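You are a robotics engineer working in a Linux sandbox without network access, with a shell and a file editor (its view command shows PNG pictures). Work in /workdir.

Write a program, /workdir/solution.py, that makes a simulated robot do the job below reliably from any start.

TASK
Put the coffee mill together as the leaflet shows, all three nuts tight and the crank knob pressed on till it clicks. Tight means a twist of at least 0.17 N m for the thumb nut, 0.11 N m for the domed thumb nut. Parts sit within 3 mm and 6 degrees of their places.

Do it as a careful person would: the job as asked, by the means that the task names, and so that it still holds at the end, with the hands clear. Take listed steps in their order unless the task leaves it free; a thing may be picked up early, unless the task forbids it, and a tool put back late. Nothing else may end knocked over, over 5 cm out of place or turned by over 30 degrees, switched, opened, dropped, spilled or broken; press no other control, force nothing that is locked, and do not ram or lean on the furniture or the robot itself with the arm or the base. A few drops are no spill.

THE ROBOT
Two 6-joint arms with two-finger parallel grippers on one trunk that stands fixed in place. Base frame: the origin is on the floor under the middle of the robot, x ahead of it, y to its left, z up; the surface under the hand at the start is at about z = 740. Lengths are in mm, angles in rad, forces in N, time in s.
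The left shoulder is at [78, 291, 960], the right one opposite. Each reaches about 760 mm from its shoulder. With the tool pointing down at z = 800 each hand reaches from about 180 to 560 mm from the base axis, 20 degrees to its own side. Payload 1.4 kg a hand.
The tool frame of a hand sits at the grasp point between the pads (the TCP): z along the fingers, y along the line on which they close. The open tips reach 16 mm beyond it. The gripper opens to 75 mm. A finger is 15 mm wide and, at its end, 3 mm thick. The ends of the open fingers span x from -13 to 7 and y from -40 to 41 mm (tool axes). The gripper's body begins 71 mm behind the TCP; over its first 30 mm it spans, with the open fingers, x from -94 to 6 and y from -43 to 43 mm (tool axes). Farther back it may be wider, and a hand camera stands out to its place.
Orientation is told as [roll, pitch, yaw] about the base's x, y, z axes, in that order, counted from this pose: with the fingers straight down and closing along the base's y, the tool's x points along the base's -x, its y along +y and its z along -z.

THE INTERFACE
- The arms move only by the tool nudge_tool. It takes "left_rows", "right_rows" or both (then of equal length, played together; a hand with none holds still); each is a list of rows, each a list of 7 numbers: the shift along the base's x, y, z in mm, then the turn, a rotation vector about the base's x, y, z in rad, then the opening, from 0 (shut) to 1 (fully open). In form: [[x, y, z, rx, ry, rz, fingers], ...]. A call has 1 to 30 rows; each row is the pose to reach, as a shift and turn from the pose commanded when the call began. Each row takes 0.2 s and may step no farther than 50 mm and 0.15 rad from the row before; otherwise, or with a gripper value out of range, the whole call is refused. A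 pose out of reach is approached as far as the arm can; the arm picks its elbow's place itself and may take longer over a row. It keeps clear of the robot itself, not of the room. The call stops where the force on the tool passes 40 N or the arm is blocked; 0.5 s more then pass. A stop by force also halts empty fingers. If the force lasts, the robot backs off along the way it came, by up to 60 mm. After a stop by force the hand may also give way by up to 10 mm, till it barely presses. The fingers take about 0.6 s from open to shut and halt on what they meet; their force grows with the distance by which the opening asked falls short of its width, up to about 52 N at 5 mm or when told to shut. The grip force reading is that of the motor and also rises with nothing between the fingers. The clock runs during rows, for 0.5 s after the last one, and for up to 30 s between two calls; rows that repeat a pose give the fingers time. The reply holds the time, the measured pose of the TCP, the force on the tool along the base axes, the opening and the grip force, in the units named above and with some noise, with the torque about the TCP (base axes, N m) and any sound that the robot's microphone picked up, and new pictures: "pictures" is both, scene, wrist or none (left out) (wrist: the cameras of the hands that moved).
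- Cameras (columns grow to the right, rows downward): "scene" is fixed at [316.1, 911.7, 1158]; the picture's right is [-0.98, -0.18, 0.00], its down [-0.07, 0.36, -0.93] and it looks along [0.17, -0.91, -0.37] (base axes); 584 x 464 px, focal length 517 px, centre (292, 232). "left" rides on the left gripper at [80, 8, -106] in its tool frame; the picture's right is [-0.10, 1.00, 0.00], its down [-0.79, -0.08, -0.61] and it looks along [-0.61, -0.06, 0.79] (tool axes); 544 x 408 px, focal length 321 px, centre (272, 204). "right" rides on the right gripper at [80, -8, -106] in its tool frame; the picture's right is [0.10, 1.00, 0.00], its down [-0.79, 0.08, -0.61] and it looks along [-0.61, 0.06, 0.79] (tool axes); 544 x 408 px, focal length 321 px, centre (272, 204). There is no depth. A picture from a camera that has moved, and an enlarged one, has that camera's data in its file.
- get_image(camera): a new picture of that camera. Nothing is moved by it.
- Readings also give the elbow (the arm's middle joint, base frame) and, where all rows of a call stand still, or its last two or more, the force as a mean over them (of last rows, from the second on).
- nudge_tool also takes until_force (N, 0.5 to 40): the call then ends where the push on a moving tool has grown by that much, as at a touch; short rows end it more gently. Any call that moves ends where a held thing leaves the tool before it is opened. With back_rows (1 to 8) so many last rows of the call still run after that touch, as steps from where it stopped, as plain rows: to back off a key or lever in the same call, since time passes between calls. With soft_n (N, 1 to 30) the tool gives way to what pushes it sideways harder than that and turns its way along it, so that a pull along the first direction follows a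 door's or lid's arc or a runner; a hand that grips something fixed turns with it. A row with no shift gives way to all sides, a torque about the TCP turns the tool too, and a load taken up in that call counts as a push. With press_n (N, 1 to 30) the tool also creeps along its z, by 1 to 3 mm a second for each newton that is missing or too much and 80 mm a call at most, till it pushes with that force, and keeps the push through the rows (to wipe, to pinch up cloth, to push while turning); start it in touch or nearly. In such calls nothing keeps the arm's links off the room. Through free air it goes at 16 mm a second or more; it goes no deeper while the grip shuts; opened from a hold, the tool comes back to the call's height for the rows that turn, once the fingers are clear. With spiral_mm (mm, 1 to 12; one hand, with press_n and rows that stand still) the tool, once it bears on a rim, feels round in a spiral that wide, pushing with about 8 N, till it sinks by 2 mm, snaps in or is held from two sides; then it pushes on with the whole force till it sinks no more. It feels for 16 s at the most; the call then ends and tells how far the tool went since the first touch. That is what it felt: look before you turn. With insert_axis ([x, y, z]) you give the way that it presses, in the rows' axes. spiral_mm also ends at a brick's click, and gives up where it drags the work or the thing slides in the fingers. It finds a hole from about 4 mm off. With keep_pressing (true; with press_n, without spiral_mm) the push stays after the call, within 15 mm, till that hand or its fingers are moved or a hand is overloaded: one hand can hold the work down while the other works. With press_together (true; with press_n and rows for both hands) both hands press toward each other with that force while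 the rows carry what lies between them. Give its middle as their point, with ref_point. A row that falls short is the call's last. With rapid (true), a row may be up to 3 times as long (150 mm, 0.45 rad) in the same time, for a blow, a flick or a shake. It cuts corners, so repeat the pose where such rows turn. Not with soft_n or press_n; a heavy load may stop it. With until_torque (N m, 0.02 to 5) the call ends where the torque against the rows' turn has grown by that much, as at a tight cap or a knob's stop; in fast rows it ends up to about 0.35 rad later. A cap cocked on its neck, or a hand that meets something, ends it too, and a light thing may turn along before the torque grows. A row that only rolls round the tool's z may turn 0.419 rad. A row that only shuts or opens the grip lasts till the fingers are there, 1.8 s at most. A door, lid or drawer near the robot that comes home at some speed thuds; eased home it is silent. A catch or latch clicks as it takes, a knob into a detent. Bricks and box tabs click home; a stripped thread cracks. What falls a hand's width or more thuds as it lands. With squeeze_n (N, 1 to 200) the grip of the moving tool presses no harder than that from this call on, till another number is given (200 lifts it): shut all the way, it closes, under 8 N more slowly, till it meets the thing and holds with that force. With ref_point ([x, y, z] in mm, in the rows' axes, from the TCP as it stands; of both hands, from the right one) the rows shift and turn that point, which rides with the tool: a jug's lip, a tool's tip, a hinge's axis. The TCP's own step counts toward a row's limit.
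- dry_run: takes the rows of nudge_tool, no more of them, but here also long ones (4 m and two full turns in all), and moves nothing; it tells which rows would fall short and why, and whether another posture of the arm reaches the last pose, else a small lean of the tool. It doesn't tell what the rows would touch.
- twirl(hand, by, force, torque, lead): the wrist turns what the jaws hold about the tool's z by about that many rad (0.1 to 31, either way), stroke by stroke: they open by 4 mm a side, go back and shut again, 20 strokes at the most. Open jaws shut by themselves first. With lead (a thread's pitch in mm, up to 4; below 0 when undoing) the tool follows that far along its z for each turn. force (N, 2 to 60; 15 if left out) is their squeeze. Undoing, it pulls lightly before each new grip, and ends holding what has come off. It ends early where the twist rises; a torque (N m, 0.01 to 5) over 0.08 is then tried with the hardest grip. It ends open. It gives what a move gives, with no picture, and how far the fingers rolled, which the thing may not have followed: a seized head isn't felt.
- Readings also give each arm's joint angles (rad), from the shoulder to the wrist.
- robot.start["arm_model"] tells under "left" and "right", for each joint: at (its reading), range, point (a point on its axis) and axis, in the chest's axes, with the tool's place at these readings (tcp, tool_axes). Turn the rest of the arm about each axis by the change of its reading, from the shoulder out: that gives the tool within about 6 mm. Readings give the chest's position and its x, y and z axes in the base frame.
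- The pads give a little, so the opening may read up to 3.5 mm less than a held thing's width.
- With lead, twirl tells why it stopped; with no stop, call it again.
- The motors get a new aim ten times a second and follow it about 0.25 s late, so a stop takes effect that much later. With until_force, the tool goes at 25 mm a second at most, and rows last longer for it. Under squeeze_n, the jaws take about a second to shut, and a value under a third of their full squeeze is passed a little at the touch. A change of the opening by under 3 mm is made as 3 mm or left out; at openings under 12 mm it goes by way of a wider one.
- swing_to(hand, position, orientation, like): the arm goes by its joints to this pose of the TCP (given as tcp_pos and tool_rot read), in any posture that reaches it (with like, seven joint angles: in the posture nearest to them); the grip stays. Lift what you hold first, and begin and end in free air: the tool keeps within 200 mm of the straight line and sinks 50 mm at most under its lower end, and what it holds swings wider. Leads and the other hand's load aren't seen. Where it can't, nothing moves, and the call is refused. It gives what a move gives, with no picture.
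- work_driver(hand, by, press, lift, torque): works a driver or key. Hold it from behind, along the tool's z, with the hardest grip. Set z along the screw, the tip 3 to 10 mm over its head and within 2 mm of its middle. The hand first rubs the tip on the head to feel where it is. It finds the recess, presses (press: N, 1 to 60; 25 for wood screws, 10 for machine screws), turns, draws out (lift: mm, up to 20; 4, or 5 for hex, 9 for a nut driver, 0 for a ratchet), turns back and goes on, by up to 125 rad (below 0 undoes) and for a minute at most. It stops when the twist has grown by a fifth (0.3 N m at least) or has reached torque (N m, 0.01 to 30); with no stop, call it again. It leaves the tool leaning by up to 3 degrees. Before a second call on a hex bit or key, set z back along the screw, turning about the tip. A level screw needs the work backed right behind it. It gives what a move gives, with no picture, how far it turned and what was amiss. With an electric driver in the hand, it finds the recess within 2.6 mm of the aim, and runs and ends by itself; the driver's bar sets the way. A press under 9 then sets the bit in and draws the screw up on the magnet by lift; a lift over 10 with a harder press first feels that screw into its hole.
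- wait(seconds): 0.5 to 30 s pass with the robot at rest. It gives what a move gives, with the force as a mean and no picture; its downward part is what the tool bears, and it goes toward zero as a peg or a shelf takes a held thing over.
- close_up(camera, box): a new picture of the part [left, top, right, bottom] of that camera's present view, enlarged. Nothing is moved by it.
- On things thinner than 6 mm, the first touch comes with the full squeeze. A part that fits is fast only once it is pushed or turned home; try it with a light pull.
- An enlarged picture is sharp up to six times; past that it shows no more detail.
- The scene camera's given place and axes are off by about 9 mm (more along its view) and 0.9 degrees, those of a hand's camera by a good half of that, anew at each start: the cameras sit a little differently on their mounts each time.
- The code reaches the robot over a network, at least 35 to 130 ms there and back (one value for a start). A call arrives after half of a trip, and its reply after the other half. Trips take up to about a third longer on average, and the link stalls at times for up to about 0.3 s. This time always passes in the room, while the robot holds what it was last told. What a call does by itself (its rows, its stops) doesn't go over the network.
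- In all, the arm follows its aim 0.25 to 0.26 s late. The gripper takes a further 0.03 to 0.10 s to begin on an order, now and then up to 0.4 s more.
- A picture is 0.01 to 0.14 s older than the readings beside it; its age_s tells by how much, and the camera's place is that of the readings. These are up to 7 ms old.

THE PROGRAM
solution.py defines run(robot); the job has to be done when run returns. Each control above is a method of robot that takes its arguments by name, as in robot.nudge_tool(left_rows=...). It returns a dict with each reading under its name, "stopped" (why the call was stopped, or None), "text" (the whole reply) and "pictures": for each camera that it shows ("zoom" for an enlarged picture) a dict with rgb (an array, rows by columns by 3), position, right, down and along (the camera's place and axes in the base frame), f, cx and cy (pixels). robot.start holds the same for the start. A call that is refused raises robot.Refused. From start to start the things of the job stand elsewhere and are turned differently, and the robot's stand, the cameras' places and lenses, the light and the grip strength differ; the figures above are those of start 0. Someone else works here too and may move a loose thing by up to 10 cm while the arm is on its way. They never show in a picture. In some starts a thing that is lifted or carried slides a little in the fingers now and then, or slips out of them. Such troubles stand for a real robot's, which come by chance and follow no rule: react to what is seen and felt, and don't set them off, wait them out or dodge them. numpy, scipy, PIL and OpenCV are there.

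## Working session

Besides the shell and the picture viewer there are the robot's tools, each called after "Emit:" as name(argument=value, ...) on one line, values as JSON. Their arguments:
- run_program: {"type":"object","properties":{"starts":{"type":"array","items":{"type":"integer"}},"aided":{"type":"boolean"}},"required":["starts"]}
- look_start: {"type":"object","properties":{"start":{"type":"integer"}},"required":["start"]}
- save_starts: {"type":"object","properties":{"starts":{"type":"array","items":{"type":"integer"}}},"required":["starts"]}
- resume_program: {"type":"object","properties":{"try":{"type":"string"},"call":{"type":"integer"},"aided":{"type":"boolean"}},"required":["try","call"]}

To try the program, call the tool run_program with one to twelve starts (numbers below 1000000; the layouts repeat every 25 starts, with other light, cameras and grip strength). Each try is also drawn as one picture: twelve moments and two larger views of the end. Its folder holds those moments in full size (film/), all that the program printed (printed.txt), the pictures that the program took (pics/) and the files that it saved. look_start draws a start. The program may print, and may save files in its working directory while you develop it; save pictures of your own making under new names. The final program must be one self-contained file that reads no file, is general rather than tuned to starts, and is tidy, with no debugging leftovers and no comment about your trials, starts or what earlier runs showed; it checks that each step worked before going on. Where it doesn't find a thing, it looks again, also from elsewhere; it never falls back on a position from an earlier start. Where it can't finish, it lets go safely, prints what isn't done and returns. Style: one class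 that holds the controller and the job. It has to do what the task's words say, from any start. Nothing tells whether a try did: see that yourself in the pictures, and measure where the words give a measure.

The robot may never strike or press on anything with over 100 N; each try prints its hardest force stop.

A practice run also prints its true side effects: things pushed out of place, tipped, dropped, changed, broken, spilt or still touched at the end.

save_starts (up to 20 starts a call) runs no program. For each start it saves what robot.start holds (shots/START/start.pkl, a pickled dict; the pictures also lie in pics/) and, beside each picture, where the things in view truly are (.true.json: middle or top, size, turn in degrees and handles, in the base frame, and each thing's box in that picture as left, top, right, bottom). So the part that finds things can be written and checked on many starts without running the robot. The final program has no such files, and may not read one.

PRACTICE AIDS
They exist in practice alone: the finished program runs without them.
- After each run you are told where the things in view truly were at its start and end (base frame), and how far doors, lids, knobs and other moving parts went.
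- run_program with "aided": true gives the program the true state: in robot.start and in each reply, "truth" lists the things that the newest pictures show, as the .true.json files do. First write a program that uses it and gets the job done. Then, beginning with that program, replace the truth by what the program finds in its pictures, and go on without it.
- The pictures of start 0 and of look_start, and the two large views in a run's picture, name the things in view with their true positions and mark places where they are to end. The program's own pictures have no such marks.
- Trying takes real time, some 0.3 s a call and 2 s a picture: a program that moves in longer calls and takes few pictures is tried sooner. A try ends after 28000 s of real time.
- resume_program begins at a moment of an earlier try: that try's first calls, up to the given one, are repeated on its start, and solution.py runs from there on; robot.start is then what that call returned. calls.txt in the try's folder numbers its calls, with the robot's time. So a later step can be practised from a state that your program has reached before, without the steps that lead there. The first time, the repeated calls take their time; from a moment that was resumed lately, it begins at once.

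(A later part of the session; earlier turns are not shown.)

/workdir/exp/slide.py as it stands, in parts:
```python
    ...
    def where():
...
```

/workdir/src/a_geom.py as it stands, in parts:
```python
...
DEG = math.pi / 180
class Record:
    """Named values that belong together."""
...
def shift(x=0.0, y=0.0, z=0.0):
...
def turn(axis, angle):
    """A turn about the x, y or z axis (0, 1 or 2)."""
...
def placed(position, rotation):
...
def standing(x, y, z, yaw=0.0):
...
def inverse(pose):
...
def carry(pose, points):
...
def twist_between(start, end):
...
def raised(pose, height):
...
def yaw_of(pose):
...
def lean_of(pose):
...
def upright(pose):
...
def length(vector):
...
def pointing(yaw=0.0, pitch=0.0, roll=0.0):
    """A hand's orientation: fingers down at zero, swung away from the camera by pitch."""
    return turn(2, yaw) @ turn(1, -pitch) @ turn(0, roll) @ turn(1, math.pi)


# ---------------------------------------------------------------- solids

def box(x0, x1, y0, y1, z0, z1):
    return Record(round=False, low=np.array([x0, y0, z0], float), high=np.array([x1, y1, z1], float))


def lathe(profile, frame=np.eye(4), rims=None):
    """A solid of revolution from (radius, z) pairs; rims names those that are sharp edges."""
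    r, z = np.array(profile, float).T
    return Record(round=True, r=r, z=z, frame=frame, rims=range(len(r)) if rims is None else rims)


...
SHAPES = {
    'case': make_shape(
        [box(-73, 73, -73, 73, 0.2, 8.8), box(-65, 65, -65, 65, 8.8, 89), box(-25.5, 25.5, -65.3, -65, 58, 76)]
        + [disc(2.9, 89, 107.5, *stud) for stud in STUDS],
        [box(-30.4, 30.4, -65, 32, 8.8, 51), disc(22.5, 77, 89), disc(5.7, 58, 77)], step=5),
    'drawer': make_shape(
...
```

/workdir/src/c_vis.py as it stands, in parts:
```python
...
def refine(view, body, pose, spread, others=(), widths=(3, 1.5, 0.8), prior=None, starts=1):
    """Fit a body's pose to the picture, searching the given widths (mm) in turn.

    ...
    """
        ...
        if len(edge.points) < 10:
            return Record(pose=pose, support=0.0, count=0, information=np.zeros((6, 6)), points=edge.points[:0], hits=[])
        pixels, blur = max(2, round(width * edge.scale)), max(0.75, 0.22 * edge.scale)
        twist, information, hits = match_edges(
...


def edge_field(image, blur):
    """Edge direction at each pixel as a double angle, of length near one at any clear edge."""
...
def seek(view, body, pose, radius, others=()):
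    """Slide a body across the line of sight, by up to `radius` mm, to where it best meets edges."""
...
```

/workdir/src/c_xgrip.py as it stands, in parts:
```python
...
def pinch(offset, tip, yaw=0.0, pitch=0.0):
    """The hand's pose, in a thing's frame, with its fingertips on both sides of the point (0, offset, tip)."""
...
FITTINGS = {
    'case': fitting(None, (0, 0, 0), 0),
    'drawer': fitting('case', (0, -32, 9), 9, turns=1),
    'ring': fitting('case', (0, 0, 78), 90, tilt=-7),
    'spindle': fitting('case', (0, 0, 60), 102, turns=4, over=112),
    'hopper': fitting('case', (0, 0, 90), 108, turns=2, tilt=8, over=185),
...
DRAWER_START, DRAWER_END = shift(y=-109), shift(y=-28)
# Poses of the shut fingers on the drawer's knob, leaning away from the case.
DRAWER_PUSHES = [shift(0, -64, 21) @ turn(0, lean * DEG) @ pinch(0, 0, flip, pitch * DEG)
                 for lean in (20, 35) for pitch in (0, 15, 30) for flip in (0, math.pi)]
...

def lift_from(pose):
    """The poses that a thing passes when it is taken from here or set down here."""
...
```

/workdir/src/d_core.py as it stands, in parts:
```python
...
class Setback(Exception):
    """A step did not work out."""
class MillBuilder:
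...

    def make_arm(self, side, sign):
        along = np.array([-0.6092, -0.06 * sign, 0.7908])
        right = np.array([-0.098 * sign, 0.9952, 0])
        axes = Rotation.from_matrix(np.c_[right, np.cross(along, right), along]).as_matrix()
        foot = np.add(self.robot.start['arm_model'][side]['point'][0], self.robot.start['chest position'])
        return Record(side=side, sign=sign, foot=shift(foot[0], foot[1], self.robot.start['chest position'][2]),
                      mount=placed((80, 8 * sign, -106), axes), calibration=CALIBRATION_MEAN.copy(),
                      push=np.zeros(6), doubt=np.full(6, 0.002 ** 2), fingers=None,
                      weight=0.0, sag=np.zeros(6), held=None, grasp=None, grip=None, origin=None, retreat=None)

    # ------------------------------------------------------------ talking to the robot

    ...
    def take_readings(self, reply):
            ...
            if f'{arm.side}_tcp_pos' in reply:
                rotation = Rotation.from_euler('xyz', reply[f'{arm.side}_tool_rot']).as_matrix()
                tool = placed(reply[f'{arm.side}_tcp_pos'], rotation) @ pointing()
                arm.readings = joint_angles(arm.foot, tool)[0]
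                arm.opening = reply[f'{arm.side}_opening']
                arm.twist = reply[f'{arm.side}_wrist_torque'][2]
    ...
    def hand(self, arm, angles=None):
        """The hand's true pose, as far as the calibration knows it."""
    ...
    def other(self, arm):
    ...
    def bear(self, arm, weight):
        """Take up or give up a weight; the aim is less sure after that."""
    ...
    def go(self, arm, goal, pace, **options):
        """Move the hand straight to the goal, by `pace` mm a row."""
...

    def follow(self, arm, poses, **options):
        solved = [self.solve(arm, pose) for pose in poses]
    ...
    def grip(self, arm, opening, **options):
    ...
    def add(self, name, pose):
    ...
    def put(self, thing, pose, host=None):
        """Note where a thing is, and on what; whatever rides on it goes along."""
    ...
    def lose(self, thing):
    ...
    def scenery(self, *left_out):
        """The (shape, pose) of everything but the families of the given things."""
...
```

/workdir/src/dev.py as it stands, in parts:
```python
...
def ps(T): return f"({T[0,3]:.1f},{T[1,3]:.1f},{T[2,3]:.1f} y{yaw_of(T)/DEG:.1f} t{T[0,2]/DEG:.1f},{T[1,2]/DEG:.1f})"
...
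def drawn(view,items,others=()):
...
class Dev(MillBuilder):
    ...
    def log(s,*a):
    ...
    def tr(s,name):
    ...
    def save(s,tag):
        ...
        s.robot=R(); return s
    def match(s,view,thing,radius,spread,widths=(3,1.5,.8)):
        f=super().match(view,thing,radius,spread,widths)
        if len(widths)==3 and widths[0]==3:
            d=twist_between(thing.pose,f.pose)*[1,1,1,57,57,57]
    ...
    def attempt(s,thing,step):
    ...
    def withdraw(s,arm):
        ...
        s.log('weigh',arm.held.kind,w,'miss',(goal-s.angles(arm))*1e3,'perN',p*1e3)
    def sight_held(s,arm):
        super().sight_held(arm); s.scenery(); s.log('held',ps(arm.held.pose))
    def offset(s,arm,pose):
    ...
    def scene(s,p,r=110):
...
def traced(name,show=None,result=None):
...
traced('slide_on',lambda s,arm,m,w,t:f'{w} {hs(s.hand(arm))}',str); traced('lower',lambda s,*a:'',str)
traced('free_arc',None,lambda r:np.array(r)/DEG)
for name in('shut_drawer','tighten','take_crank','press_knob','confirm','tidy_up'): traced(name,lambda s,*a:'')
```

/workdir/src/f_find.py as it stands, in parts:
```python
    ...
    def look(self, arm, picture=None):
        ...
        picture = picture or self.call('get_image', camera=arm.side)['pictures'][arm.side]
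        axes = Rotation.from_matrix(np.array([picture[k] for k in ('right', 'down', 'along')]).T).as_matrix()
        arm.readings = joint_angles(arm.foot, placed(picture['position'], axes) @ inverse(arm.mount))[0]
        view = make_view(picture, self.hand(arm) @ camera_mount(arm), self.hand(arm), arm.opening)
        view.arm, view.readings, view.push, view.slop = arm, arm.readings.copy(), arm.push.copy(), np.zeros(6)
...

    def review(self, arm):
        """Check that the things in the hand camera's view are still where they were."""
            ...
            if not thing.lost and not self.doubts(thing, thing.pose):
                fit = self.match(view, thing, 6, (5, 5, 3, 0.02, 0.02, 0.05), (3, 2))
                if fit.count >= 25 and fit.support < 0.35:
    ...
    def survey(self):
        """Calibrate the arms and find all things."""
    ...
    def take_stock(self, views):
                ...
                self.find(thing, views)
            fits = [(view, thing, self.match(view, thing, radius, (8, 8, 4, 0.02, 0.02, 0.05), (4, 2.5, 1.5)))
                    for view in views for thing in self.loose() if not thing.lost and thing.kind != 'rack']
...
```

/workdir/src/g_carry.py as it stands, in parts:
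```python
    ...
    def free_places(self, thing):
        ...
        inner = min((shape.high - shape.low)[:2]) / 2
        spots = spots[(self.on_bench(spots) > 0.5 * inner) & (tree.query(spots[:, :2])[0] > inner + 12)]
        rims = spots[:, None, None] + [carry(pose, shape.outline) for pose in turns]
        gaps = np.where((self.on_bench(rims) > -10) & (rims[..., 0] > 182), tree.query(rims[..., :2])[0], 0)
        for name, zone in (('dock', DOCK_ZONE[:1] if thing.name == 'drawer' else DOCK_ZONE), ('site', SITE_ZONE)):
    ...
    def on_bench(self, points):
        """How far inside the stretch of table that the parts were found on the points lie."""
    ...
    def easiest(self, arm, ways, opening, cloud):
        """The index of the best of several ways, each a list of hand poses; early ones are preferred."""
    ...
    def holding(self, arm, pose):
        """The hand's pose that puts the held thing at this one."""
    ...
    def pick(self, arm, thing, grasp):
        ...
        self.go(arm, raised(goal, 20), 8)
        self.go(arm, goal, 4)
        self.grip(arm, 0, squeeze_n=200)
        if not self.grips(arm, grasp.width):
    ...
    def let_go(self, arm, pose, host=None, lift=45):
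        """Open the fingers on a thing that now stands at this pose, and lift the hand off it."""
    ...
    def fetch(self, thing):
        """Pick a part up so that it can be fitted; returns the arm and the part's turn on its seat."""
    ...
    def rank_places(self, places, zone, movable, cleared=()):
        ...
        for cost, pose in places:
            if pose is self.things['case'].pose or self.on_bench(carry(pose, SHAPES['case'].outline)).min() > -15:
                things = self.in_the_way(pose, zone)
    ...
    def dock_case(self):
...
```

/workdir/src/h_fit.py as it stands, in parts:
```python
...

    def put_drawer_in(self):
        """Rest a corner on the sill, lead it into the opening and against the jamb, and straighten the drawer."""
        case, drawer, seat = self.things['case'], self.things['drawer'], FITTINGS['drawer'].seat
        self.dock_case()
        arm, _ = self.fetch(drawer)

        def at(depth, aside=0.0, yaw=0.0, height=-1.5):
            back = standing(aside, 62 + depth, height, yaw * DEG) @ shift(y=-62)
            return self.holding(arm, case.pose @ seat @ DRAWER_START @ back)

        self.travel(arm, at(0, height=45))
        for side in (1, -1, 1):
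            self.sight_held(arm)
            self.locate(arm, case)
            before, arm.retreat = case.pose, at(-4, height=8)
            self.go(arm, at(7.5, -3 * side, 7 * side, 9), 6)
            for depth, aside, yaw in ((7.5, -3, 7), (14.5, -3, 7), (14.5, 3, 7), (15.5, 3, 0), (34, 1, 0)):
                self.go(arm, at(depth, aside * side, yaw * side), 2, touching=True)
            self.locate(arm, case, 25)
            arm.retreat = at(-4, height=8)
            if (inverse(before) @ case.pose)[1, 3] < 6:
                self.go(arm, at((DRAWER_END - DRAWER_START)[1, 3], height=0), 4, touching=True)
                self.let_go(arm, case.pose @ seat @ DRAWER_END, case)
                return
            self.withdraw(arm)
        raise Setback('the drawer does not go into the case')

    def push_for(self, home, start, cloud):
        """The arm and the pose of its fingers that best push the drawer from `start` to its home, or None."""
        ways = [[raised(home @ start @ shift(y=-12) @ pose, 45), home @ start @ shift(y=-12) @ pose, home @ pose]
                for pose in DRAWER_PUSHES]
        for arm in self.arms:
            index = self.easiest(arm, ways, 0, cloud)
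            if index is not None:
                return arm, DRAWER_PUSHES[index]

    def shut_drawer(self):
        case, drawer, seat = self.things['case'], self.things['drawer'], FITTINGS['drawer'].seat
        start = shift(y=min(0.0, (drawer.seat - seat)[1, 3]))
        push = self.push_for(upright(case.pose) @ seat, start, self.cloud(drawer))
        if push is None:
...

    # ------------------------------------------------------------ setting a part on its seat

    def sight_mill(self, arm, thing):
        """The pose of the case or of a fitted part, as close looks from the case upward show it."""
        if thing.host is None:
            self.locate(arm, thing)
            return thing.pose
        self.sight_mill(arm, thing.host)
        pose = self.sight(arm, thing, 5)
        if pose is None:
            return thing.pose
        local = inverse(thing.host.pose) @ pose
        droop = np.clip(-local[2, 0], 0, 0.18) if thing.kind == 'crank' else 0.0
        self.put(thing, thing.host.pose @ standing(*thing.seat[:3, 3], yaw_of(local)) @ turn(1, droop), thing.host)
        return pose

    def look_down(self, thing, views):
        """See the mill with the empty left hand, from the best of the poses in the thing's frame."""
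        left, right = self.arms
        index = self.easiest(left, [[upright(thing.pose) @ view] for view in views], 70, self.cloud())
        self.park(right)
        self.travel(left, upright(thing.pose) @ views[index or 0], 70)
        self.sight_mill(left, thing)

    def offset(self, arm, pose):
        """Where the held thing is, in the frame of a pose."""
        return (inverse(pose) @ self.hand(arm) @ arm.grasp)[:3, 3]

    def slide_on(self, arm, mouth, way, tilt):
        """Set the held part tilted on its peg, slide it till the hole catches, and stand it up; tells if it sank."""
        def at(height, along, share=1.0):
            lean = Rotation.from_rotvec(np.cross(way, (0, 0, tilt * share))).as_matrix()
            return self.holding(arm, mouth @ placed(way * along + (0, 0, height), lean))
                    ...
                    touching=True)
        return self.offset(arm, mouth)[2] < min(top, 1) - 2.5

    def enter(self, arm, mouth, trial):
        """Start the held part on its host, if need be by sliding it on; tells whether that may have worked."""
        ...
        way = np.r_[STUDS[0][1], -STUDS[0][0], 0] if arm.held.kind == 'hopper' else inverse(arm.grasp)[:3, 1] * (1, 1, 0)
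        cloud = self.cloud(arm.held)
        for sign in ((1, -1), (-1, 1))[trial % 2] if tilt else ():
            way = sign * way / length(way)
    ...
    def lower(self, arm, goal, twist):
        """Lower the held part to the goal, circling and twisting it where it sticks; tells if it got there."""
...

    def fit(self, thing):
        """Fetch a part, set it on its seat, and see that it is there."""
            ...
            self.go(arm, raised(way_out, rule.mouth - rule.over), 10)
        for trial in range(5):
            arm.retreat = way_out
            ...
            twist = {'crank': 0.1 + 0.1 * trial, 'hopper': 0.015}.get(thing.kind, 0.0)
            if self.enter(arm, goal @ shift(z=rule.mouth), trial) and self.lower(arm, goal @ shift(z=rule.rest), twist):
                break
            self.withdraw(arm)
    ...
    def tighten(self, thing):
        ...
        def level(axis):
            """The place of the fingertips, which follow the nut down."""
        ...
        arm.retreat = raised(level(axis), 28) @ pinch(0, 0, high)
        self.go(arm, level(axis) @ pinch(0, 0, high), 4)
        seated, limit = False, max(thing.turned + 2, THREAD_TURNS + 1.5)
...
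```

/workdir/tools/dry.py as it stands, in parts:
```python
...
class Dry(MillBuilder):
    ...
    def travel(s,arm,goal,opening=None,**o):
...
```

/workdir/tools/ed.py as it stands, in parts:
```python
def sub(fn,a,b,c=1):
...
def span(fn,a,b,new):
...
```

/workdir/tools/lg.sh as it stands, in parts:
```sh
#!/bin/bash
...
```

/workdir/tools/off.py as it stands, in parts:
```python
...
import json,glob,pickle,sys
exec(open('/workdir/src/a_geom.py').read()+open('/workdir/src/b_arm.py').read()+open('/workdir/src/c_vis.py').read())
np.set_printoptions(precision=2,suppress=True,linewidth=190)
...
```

View /workdir/viz/m.png

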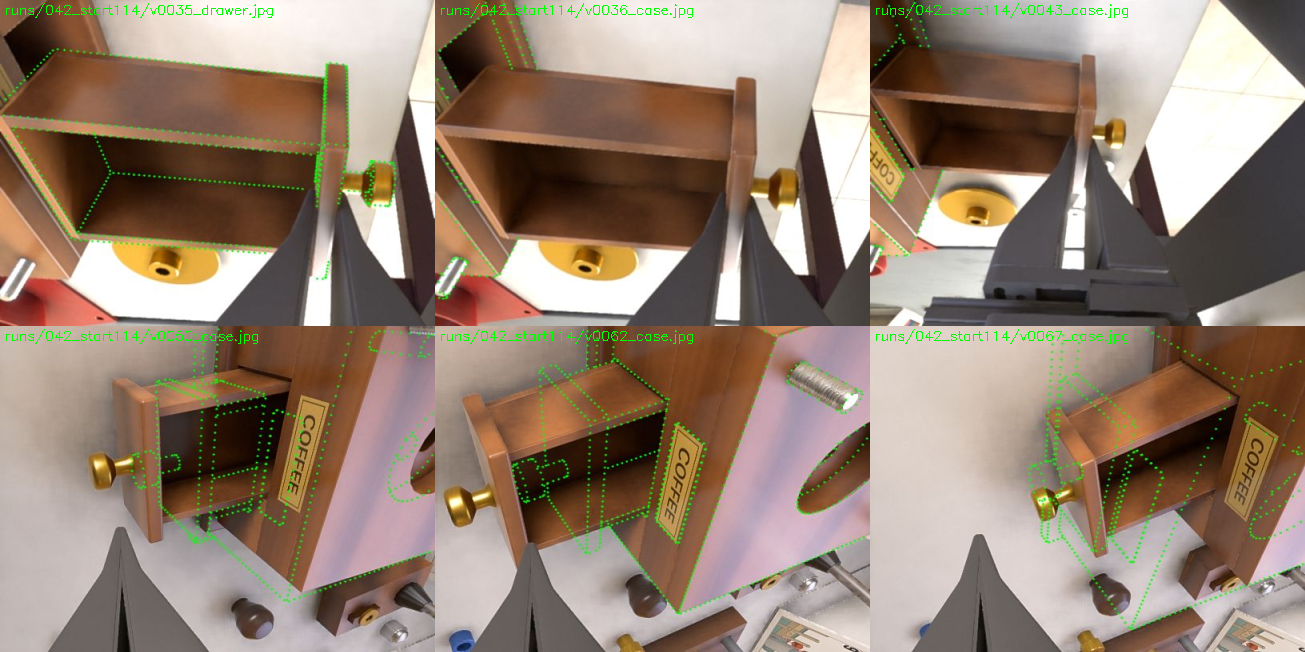

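```bash
cd /workdir; grep -n '=====' runs/042_start115/log.txt | tail -5 | cut -d: -f2 | tr '\n' ' '; n=$(grep '===== dome' runs/042_start115/log.txt | cut -c2-4); tools/lg.sh 042_start115 $n 1043 200 | grep -v 'see . case\|see . spindle 0.[6789]\|find\|no free spot\|relay' | cut -c1-260 | head -64
```

```text
[712 1378s] ===== wheel cpu 351 [736 1412s] ===== crank cpu 359 [767 1460s] ===== washer cpu 366 [808 1529s] ===== dome cpu 380 [907 1726s] ===== knob cpu 396 808 see r washer 0.84/277 (337.1,140.3,917.7 y-122.2 t-0.1,0.1) (343,139,914 y-33 t9)
808 ===== dome cpu 380
808 pick right dome (223,60,760 y90 p35)
811 see r dome 0.92/341 (224.1,63.0,741.5 y-0.0 t0.2,-0.0) (227,63,740 y-16 t0)
814 grip r 200 22.3 (224,59,761 y90 p35)
817 see r dome* 0.90/294 (226.9,63.4,787.3 y-0.1 t-0.4,0.2) (230,64,785 y-16 t0)
819 see r dome* 0.91/282 (335.8,142.8,963.1 y-31.9 t-0.2,-0.2) (340,142,960 y-48 t1)
821 slide_on [-1. -0. 0.] (334,140,983 y58 p36)
[2.6 0.4 -2.2][2.7 0.7 -2.4][-3.5 2.2 -0.9][-2.1 -0.2 -8. ]828 slide_on -> True
828 lower -> True
828 let_go (334,139,946 y58 p35)
834 see r dome 0.97/435 (337.0,141.6,925.1 y-122.7 t0.0,0.2) (342,140,924 y-48 t0)
834 tighten 
834 take_crank 
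838 see r crank 0.90/331 (339.4,142.6,906.2 y-121.6 t-5.1,-7.1) (319,104,892 y-122 t8)
841 free_arc -> [-146.8 88.1]
0.07 0.1 0.11 0.07 0.07 0.06 0.1 0.11 0.1 0.11 0.07 0.05 0.06 0.08 0.1 0.18 0.3 896 grip l 200 22.9 (339,143,937 y89 p0)
0.1 0.11 0.16 0.27 0.24 0.29 907 ===== knob cpu 396
907 pick left knob (474,81,771 y-90 p13)
912 see l knob 0.80/190 (473.9,81.8,742.4 y-0.1 t0.4,0.4) (478,75,740 y-169 t0)
915 grip l 200 28.7 (474,84,773 y-90 p13)
918 see l knob* 0.85/223 (474.7,81.4,785.0 y-0.1 t0.7,-1.6) (479,76,782 y-170 t1)
920 see l knob* 0.86/223 (289.6,66.2,936.1 y42.9 t-7.1,-5.7) (293,61,930 y-127 t10)
922 see l spindle 0.52/886 (337.5,141.2,800.1 y-124.1 t0.1,-0.1) (342,138,800 y-46 t0)
923 see l crank 0.43/464 (334.8,141.7,901.1 y-125.6 t-3.5,-5.5) (314,107,899 y-133 t3)
[-0.2 0.5 19.2][0.3 -0.1 10.9][-0.4 -1.4 4.8][-0.5 -3.1 3.1][0.9 -3.5 3.6][0.9 -3.4 3.9]929 lower -> False
931 see l knob* 0.79/228 (290.8,64.4,933.6 y42.2 t-2.4,-10.3) (294,59,929 y-129 t9)
933 see l spindle 0.49/888 (337.6,140.9,799.9 y-126.1 t0.0,0.0) (343,138,800 y-41 t1)
934 see l crank 0.45/475 (334.8,141.4,900.6 y-125.6 t-4.6,-6.2) (315,106,897 y-131 t5)
934 slide_on [-1. -0. 0.] (288,60,965 y-48 p12)
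[2.8 0.5 -4.2][3.4 -0.2 -5.3][4.2 -0.4 -7.6][-3.6 -0. -8.3][-4.2 -0.1 -9.7]942 slide_on -> False
944 see l knob* 0.84/202 (290.3,67.0,932.2 y41.7 t-3.1,-7.2) (295,60,923 y-129 t11)
946 see l spindle 0.46/925 (339.4,141.7,800.4 y-123.3 t-0.5,-0.6) (342,138,800 y-44 t1)
947 see l crank 0.33/502 (332.5,140.7,903.3 y-124.3 t-4.2,-7.3) (313,107,897 y-134 t5)
947 slide_on [1. 0. 0.] (289,61,962 y-48 p10)
[-3.4 1. -3.2][-3.1 0.3 -3.3][-3.4 0.2 -7.4][3.6 0.9 -7.3][2.8 -0.2 -9.7]955 slide_on -> False
957 see l knob* 0.80/220 (292.6,65.2,932.9 y42.2 t-4.4,-10.0) (296,58,925 y-129 t12)
959 see l spindle 0.47/908 (338.9,141.4,799.9 y-123.6 t-0.5,-0.5) (342,138,800 y-44 t1)
960 see l crank 0.36/493 (332.9,140.9,903.1 y-125.0 t-4.3,-7.1) (313,107,897 y-134 t5)
960 slide_on [-1. -0. -0.] (290,59,964 y-48 p12)
[2.5 0.1 -1.5][3.2 0.1 -2. ][-4.7 0.2 -2.7][-5.3 -1.1 -5.8]967 slide_on -> True
[-2.7 0.1 1.2]968 lower -> True
968 let_go (288,62,927 y-48 p12)
970 !! nudge_tool None ['heard: thud']
973 see l spindle 0.50/797 (337.6,140.9,801.8 y-123.3 t-0.2,-0.2) (343,138,800 y-44 t1)
974 see l crank 0.33/412 (335.3,142.4,904.1 y-124.7 t-5.4,-8.1) (313,108,898 y-134 t4)
975 see l knob 0.06/202 (294.9,70.8,898.7 y-122.7 t-4.6,-7.4) (301,23,733 y-89 t126)
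975 press_knob 
978 see l spindle 0.52/897 (338.6,141.9,802.6 y-123.3 t-0.3,-0.5) (343,138,800 y-44 t1)
979 see l crank 0.26/480 (337.8,145.6,904.8 y-122.3 t-5.4,-9.0) (313,108,898 y-134 t4)
980 take_crank 
981 !! nudge_tool None ["right hand out of reach, approached as far as the arm can: row 12 (row 12: the arm would meet the robot's body; short by 10.0 mm and 0.07 rad)"]
981 SETBACK knob the right arm fell short < finish_part press_knob take_crank travel drive send
981 press_knob 
986 see l spindle 0.53/720 (338.7,143.3,800.8 y-121.7 t-0.1,-0.5) (343,138,800 y-44 t1)
987 see l crank 0.25/346 (339.3,144.1,904.6 y-120.5 t-4.2,-7.7) (313,108,898 y-134 t4)
989 take_crank 
990 !! nudge_tool None ["right hand out of reach, approached as far as the arm can: row 13 (row 13: the arm would meet the robot's body; short by 16.0 mm and 0.087 rad)"]
990 SETBACK knob the right arm fell short < finish_part press_knob take_crank travel drive send
990 press_knob 
994 see l spindle 0.53/865 (338.1,142.8,800.3 y-121.3 t0.0,-0.5) (343,138,800 y-44 t1)
995 see l crank 0.25/408 (338.9,142.1,902.4 y-120.7 t-3.9,-7.9) (313,108,898 y-134 t4)
996 take_crank 
997 !! nudge_tool None ["right hand out of reach, approached as far as the arm can: row 12 (row 12: the arm would meet the robot's body; short by 6.0 mm and 0.035 rad)"]
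```

```bash
cd /workdir
cd tools; python - <<'E'
from ed import *
# A: mount from the start
span('d_core.py','    def make_arm','    # ------------------------------------------------------------ talking','''    def make_arm(self, side, sign):
        start = self.robot.start
        foot = np.add(start['arm_model'][side]['point'][0], start['chest position'])
        return Record(side=side, sign=sign, foot=shift(foot[0], foot[1], start['chest position'][2]),
                      mount=inverse(tool_pose(start, side)) @ camera_pose(start['pictures'][side]),
                      calibration=CALIBRATION_MEAN.copy(), push=np.zeros(6), doubt=np.full(6, 0.002 ** 2), fingers=None,
                      weight=0.0, sag=np.zeros(6), held=None, grasp=None, grip=None, origin=None, retreat=None)

''')
sub('d_core.py','''                rotation = Rotation.from_euler('xyz', reply[f'{arm.side}_tool_rot']).as_matrix()
                tool = placed(reply[f'{arm.side}_tcp_pos'], rotation) @ pointing()
                arm.readings = joint_angles(arm.foot, tool)[0]
''','''                arm.readings = joint_angles(arm.foot, tool_pose(reply, arm.side))[0]
''')
sub('a_geom.py','''@ turn(1, math.pi)


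# ---------------------------------------------------------------- solids''','''@ turn(1, math.pi)


def tool_pose(reply, side):
    rotation = Rotation.from_euler('xyz', reply[f'{side}_tool_rot']).as_matrix()
    return placed(reply[f'{side}_tcp_pos'], rotation) @ pointing()


def camera_pose(picture):
    axes = np.array([picture[name] for name in ('right', 'down', 'along')]).T
    return placed(picture['position'], Rotation.from_matrix(axes).as_matrix())


# ---------------------------------------------------------------- solids''')
sub('f_find.py','''        axes = Rotation.from_matrix(np.array([picture[k] for k in ('right', 'down', 'along')]).T).as_matrix()
        arm.readings = joint_angles(arm.foot, placed(picture['position'], axes) @ inverse(arm.mount))[0]
''','''        arm.readings = joint_angles(arm.foot, camera_pose(picture) @ inverse(arm.mount))[0]
''')
# B, C: fits
sub('c_vis.py','''def edge_field(image''','''def likeliest(fits):
    """The fit whose edges show best where they differ from those of the other fits."""
    def evidence(fit):
        rest = np.concatenate([np.zeros((1, 3))] + [other.points for other in fits if other is not fit])
        return (fit.hits[cKDTree(rest).query(fit.points)[0] > 2.5] - 0.5).sum()
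    return max(fits, key=evidence)


def edge_field(image''')
sub('c_vis.py','''information=np.zeros((6, 6)), points=edge.points[:0], hits=[])''','''information=np.zeros((6, 6)), points=edge.points[:0],
                          hits=np.zeros(0))''')
span('f_find.py','    def match(','    def review','''    def match(self, view, thing, radius, spread, widths=(4, 3, 2, 0.8), starts=24):
        """Fit a thing with its riders to the view, within `radius` mm of where it is thought to be."""
        others, body = self.scenery(thing), self.body(thing)
        return refine(view, body, seek(view, body, thing.pose, radius, others), spread, others, widths, thing.pose, starts)

    def sight(self, arm, thing, radius=10, spread=None):
        """The pose at which a close look shows a thing, or None."""
        view = self.look_at(arm, thing, radius + 2)
        if view is None:
            return None
        if arm.held and arm.held.kind == 'hopper':
            spread = HIDDEN_CASE
        fit = self.match(view, thing, radius, spread or DOUBTS.get(thing.kind, (6, 6, 1.5, 0.01, 0.01, 0.05)))
        return fit.pose if fit.support > 0.45 else None

    def sight_among(self, arm, thing, poses, spread):
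        """The pose at which a look shows a part that can slide or swing through the given poses, or None."""
        view = self.look_at(arm, thing, max(length(carry(pose, thing.shape.middle) - carry(thing.pose, thing.shape.middle))
                                            for pose in poses) + 10)
        if view is None:
            return None
        others, body = self.scenery(thing), self.body(thing)
        fits = [refine(view, body, pose, spread, others, (3,)) for pose in poses]
        fits.sort(key=lambda fit: -(fit.support - 0.3) * math.sqrt(fit.count))
        fits = [refine(view, body, fit.pose, spread, others, (3, 2, 0.8), starts=24) for fit in fits[:3]]
        fit = max(fits, key=lambda fit: (fit.support - 0.3) * math.sqrt(fit.count))
        return fit.pose if fit.support > 0.5 else None

    def locate(self, arm, thing, radius=10, recheck=False):
        """Correct a thing's place by a close look, and with recheck its turn too; it is lost if it is not there."""
        pose = self.sight(arm, thing, radius)
        if pose is None:
            self.lose(thing)
            raise Setback(f'the {thing.name} is not where it was')
        self.put(thing, pose, thing.host)
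        if recheck:
            view, others = self.look_at(arm, thing, 5), self.scenery(thing)
            self.put(thing, likeliest([refine(view, self.body(thing), option, (1, 1, 1, 0.005, 0.005, 0.01), others, (1,))
                                       for option in look_alikes(thing.kind, pose)[:2]]).pose)

    def sight_held(self, arm):
        """See how the thing lies between the fingers, in which it may have slid or tipped."""
        thing = arm.held
        view = self.look_at(arm, thing, 9)
        if view is not None:
            spread = 4, 4, 2.5, 0.07, 0.07, 0.06 if LOOKS.get(thing.kind, (0, 1))[1] else 1e-3
            fits = [self.match(view, thing, 6, spread)]
            for axis, angle in itertools.product((0, 1), (-0.07, 0.07)) if fits[0].support < 0.8 else ():
                fits.append(refine(view, self.body(thing), view.tool @ turn(axis, angle) @ arm.grasp, spread,
                                   self.scenery(thing), (4, 2, 0.8), thing.pose, 24))
                fits[-1].support -= 0.015
            fit = max(fits, key=lambda fit: fit.support)
            if fit.support > 0.45:
                arm.grasp = inverse(view.tool) @ fit.pose
                return
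        raise Setback(f'the {thing.name} does not show in the hand as it should')

''')
sub('f_find.py','(5, 5, 3, 0.02, 0.02, 0.05), (3, 2))','(5, 5, 3, 0.02, 0.02, 0.05), (3, 2), 1)')
sub('f_find.py','(4, 2.5, 1.5)))','(4, 2.5, 1.5), 1))')
sub('dev.py','''    def match(s,view,thing,radius,spread,widths=(3,1.5,.8)):
        f=super().match(view,thing,radius,spread,widths)
        if len(widths)==3 and widths[0]==3:''','''    def sight_among(s,arm,thing,poses,spread):
        p=super().sight_among(arm,thing,poses,spread)
        s.log('scan',arm.side[0],thing.name,p is not None and (ps(p),(inverse(thing.host.pose)@p)[:3,3]),s.tr(thing.name))
        if s.lastview is not None: cv2.imwrite(f'v{s.n:04d}_scan_{thing.kind}.jpg',drawn(s.lastview,[(sh,(thing.pose if p is None else p)@q) for sh,q in s.body(thing)],s.scenery(thing)),[1,80])
        s.lastview=None; return p
    def look_at(s,*a):
        v=super().look_at(*a); Dev.lastview=v; vars(s).pop('lastview',None); return v
    def match(s,view,thing,radius,spread,widths=(4,3,2,.8),starts=24):
        f=super().match(view,thing,radius,spread,widths,starts)
        if len(widths)==4:''')
# D: closed-loop arrival
sub('d_core.py','''    def follow(self''','''    def arrive(self, arm, goal):
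        """Go slowly to a goal nearby, and make up for what the joints' friction leaves of the way."""
        aim = goal
        for _ in range(3):
            self.go(arm, aim, 4)
            miss = (goal - self.hand(arm))[:3, 3]
            if abs(miss[2]) < 2 and length(miss[:2]) < 3:
                return
            aim = shift(*0.6 * miss) @ aim

    def follow(self''')
sub('g_carry.py','''        self.go(arm, goal, 4)
        self.grip(arm, 0, squeeze_n=200)''','''        self.arrive(arm, goal)
        self.grip(arm, 0, squeeze_n=200)''')
sub('h_fit.py','self.go(arm, level(axis) @ pinch(0, 0, high), 4)','self.arrive(arm, level(axis) @ pinch(0, 0, high))')
# I: bench
sub('g_carry.py',"if pose is self.things['case'].pose or self.on_bench(carry(pose, SHAPES['case'].outline)).min() > -15:",
"""if pose is self.things['case'].pose or (self.on_bench(pose[:3, 3]) > 25
                                                    and carry(pose, SHAPES['case'].outline)[:, 0].max() < self.back):""")
sub('g_carry.py',"spots = spots[(self.on_bench(spots) > 0.5 * inner)","spots = spots[(self.on_bench(spots) > 0)")
sub('g_carry.py',"gaps = np.where((self.on_bench(rims) > -10) & (rims[..., 0] > 182), tree.query(rims[..., :2])[0], 0)",
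"""gaps = np.where((self.on_bench(rims) > -25) & (rims[..., 0] > 182) & (rims[..., 0] < self.back - 10),
                        tree.query(rims[..., :2])[0], 0)""")
# E: drawer
span('h_fit.py','    def put_drawer_in','    # ------------------------------------------------------------ setting a part','''    def put_drawer_in(self):
        """Rest a corner on the sill, lead it in and against the jamb, straighten the drawer, and push it on loosely."""
        case, drawer, seat = self.things['case'], self.things['drawer'], FITTINGS['drawer'].seat
        self.dock_case()
        arm, _ = self.fetch(drawer)

        def at(depth, aside=0.0, yaw=0.0, height=-1.5):
            back = standing(aside, 62 + depth, height, yaw * DEG) @ shift(y=-62)
            return self.holding(arm, case.pose @ seat @ DRAWER_START @ back)

        self.travel(arm, at(0, height=45))
        for side in (1, -1, 1):
            self.sight_held(arm)
            self.locate(arm, case)
            before, arm.retreat = case.pose, at(-4, height=8)
            self.go(arm, at(7.5, -3 * side, 7 * side, 9), 6)
            for depth, aside, yaw, height in ((7.5, -3, 7, -1.5), (14.5, -3, 7, -1.5), (14.5, 3, 7, -1.5),
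                                              (15.5, 2.5, 0, -1.5), (42, 0, 0, 0)):
                self.go(arm, at(depth, aside * side, yaw * side, height), 2, touching=True)
            self.locate(arm, case, 30)
            arm.retreat = at(-4, height=8)
            depth = self.offset(arm, case.pose @ seat @ DRAWER_START)[1]
            if depth > 27:
                self.bear(arm, 0.0)
                self.go(arm, at(depth, height=-4), 4, opening=arm.grip.width + 8, touching=True, rest=3)
                self.go(arm, at(depth + 25, height=1), 3, touching=True)
                self.go(arm, at((DRAWER_END - DRAWER_START)[1, 3] + 8, height=2), 3, touching=True)
                self.go(arm, at((DRAWER_END - DRAWER_START)[1, 3], height=2), 3, touching=True)
                self.let_go(arm, case.pose @ seat @ DRAWER_END, case)
                self.sight_drawer(arm)
                return
            self.withdraw(arm)
        raise Setback('the drawer does not go into the case')

    def sight_drawer(self, arm):
        """See where the case is, and how far the drawer stands out of it."""
        case, drawer, seat = self.things['case'], self.things['drawer'], FITTINGS['drawer'].seat
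        pose = self.sight(arm, case, 30)
        if pose is not None:
            self.put(case, pose)
        pose = self.sight_among(arm, drawer, [case.pose @ seat @ drawn_out(gap) for gap in range(0, 81, 4)],
                                (1, 3, 1, 0.02, 0.005, 0.015))
        if pose is not None:
            self.put(drawer, case.pose @ seat @ drawn_out(max(0.0, -(inverse(case.pose @ seat) @ pose)[1, 3])), case)
        self.locate(arm, case, 30)
        return -(drawer.seat - seat)[1, 3]

    def push_for(self, home, start, cloud):
        """The arm and the pose of its fingers that best push the drawer from `start` to its home, or None."""
        ways = [[raised(home @ start @ shift(y=-12) @ pose, 45), home @ start @ shift(y=-12) @ pose, home @ pose]
                for pose in DRAWER_PUSHES]
        for arm in self.arms:
            index = self.easiest(arm, ways, 0, cloud)
            if index is not None:
                return arm, DRAWER_PUSHES[index]

    def shut_drawer(self):
        """Push the drawer home by its knob, unless it shows shut."""
        case, drawer, seat = self.things['case'], self.things['drawer'], FITTINGS['drawer'].seat
        gap = -(drawer.seat - seat)[1, 3]
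        push = self.push_for(upright(case.pose) @ seat, shift(y=-gap), self.cloud(drawer))
        if push is None:
            raise Setback('neither hand can push the drawer')
        arm, pose = push

        def at(gap):
            return shift(*carry(case.pose @ seat, carry(drawn_out(gap), DRAWER_KNOB))) @ turn(2, yaw_of(case.pose)) @ pose

        self.park(self.other(arm))
        self.travel(arm, raised(at(gap + 12), 45), 0)
        for _ in range(3):
            gap = self.sight_drawer(arm)
            if gap < 1.2:
                return
            self.travel(arm, raised(at(gap + 12), 40))
            arm.retreat = raised(at(gap + 12), 45)
            self.go(arm, at(gap + 12), 6)
            self.follow(arm, [raised(at(out), 1) for out in np.arange(gap + 10, -8, -2.5)], touching=True, rest=2)
            self.put(drawer, case.pose @ seat, case)
            self.go(arm, at(12), 4)
            arm.retreat = raised(at(12), 45)
            self.withdraw(arm)
        raise Setback('the drawer does not shut')

''')
sub('h_fit.py',"before, arm.retreat = case.pose, at(-4, height=8)","arm.retreat = at(-4, height=8)")
sub('h_fit.py','''[[raised(home @ start @ shift(y=-12) @ pose, 45), home @ start @ shift(y=-12) @ pose, home @ pose]
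                for pose in DRAWER_PUSHES]''','''[[place @ shift(*DRAWER_KNOB) @ pose for place in (raised(home @ start @ shift(y=-12), 45),
                                                                  home @ start @ shift(y=-12), home)]
                for pose in DRAWER_PUSHES]''')
sub('c_xgrip.py','''DRAWER_PUSHES = [shift(0, -64, 21) @ turn(0''','''DRAWER_KNOB = 0, -64, 21
DRAWER_PUSHES = [turn(0''')
sub('c_xgrip.py','''def lift_from''','''def drawn_out(gap):
    """The drawer's pose, against its seat, when it stands so far out; from half way on it droops over the sill."""
    droop = min(2.7 / max(95 - gap, 1), 0.12) * np.clip((gap - 35) / 10, 0, 1)
    return shift(y=-33) @ turn(0, droop) @ shift(y=33 - gap)


def lift_from''')
# F: crank scan
span('h_fit.py','    def sight_mill','    def look_down','''    def sight_mill(self, arm, thing):
        """The pose of the case or of a fitted part, as close looks from the case upward show it."""
        if thing.host is None:
            self.locate(arm, thing)
            return thing.pose
        base = self.sight_mill(arm, thing.host)
        if thing.kind == 'crank':
            return self.sight_crank(arm, base)
        pose = self.sight(arm, thing, 5)
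        if pose is None:
            return thing.pose
        if not self.things['crank'].host:
            self.put(thing, thing.host.pose @ standing(*thing.seat[:3, 3], yaw_of(inverse(thing.host.pose) @ pose)), thing.host)
        return pose

    def sight_crank(self, arm, spindle):
        """See how the crank, and the spindle with it, has swung, and how it droops."""
        crank = self.things['crank']
        hub, droop = spindle @ shift(*crank.seat[:3, 3]), turn(1, lean_of(crank.seat))
        for sweep in (np.arange(-18, 19, 3), np.arange(21, 340, 3)):
            pose = self.sight_among(arm, crank, [hub @ turn(2, yaw_of(crank.seat) + angle * DEG) @ droop for angle in sweep],
                                    (1.5, 1.5, 1.5, 0.03, 0.04, 0.04))
            if pose is not None:
                self.put(crank.host, crank.host.pose @ turn(2, yaw_of(pose) - yaw_of(crank.pose)), crank.host.host)
                self.put(crank, crank.host.pose @ standing(*crank.seat[:3, 3], yaw_of(crank.seat))
                         @ turn(1, np.clip(-pose[2, 0], 0, 0.18)), crank.host)
                return pose
        raise Setback('the crank does not show')

''')
# G: slides
sub('h_fit.py',"return self.offset(arm, mouth)[2] < min(top, 1) - 2.5","return self.offset(arm, mouth)[2] < np.clip(top, -1.5, 1) - 2.5")
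sub('h_fit.py','''        cloud = self.cloud(arm.held)
        for sign''','''        mouth = mouth @ shift(*np.cross(way, (0, 0, (0, 0, 1.5, -1.5, 3, -3)[trial])) / length(way))
        cloud = self.cloud(arm.held)
        for sign''')
sub('h_fit.py','''    def fit(self, thing):''','''    def caught(self, arm):
        """Whether the held nut has started on its thread: then it does not follow a light pull."""
        start = self.hand(arm)
        self.go(arm, raised(start, 9), 3, touching=True, rest=2)
        if self.hand(arm)[2, 3] > start[2, 3] + 3.5:
            return False
        self.go(arm, start, 3, touching=True)
        return True

    def fit(self, thing):''')
sub('h_fit.py','for trial in range(5):','for trial in range(6):')
sub('h_fit.py','''            if self.enter(arm, goal @ shift(z=rule.mouth), trial) and self.lower(arm, goal @ shift(z=rule.rest), twist):
                break''','''            if (self.enter(arm, goal @ shift(z=rule.mouth), trial) and self.lower(arm, goal @ shift(z=rule.rest), twist)
                    or rule.torque and self.caught(arm)):
                break''')
sub('dev.py',"traced('free_arc'","traced('caught',None,str); traced('sight_drawer',None,lambda r:round(r,1)); traced('free_arc'")
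sub('dev.py',"'tidy_up')","'tidy_up','put_drawer_in')")
E
cat > ../exp/d1.py <<'E'
def probe(s,count):
    rng=np.random.default_rng(int(abs(s.robot.start['left_tcp_pos'][0])*1000)%99991); out=[]
    while len(out)<count:
        arm=s.arms[int(rng.random()<.6)]; level=arm.sign<0 and rng.random()<.7
        if level: goal=shift(rng.uniform(200,360),rng.uniform(-60,140),rng.uniform(850,930))@pointing(rng.uniform(10,130)*DEG,rng.uniform(65,88)*DEG)@turn(2,rng.choice([0,-1,1])*math.pi/2)
        else: goal=shift(rng.uniform(175,270),arm.sign*rng.uniform(-100,480),rng.uniform(750,800))@pointing(rng.uniform(-130,130)*DEG,rng.uniform(-20,45)*DEG)
        q,room=joint_angles(arm.foot,goal); q1,room1=joint_angles(arm.foot,shift(50,0,110)@goal)
        if min(room,room1)<.05: continue
        Q=list(np.linspace(arm.readings,q1,11)[1:])+list(np.linspace(q1,q,21)[1:]); S=joint_frames(arm.foot,arm.readings)[-1]
        rows=[twist_between(S,joint_frames(arm.foot,a)[-1]).tolist()+[.5] for a in Q]
        try: r=s.robot.dry_run(**{arm.side+'_rows':rows})['text']
        except s.robot.Refused as e: r='REF '+str(e)
        out.append((arm.side,arm.foot,Q,r))
    pickle.dump(out,open('probe.pkl','wb'))
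def run(robot):
    s=Dev(robot)
    try:
        probe(s,40)
        s.survey(); s.attempt(s.things['drawer'],s.finish_drawer); s.save('end')
    except Exception: s.log('CRASH',traceback.format_exc()); print(traceback.format_exc()[-300:])
    s.log('END',f'cpu {time.process_time()-s.cpu:.0f}'); s.scene(s.things['case'].pose[:3,3]+(0,0,50),130); s.log(*[n+s.tr(n) for n in ('case','drawer')])
E
python - <<'E'
s=open('/workdir/tools/dry.py').read()
s=s.replace("    def sight_held(s,arm):","""    def sight_among(s,arm,thing,poses,spread):
        return s.sight(arm,thing)
    def sight_held(s,arm):""")
open('/workdir/tools/dry.py','w').write(s)
E
./b.sh exp/d1.py; (OMP_NUM_THREADS=1 timeout 500 python dry.py 101 118 > /tmp/d1.txt 2>&1 &) ; OMP_NUM_THREADS=1 timeout 500 python dry.py 114 120; sleep 30; cat /tmp/d1.txt
```

```text
114 1197s cpu79 relays 0 casemoves 1 setbacks 0 poor 0 crash 0 The coffee mill is put together.
120 89s cpu79 relays 9 casemoves 1 setbacks 4 poor 0 crash 1 drawer: there is no free spot for the drawer
```

```bash
sleep 45; cat /tmp/d1.txt; head -12 /workdir/viz/dry120.txt
```

```text
[0s c0]case (375.0,81.8,740.0 y-87.3 t0.0,0.0)
[60s c0]===== drawer
[60s c12]choose_site -> (356.0,86.0,740.0 y-86.0 t0.0,0.0)
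[60s c15]choose_dock -> (375.0,81.8,740.0 y-75.0 t0.0,0.0)
[60s c15]pick right case (375,38,838 y3 p13)
[78s c15]set_down (375.0,81.8,740.0 y-75.0 t0.0,0.0)
[84s c15] let_go (384,39,834 y15 p13)
[89s c16]relay drawer
[89s c16]SETBACK drawer there is no free spot for the drawer < finish_drawer put_drawer_in fetch relay
[89s c29]choose_site -> (356.0,86.0,740.0 y-86.0 t0.0,0.0)
[89s c30]choose_dock -> (375.0,81.8,740.0 y-75.0 t0.0,0.0)
[89s c31]relay drawer
```

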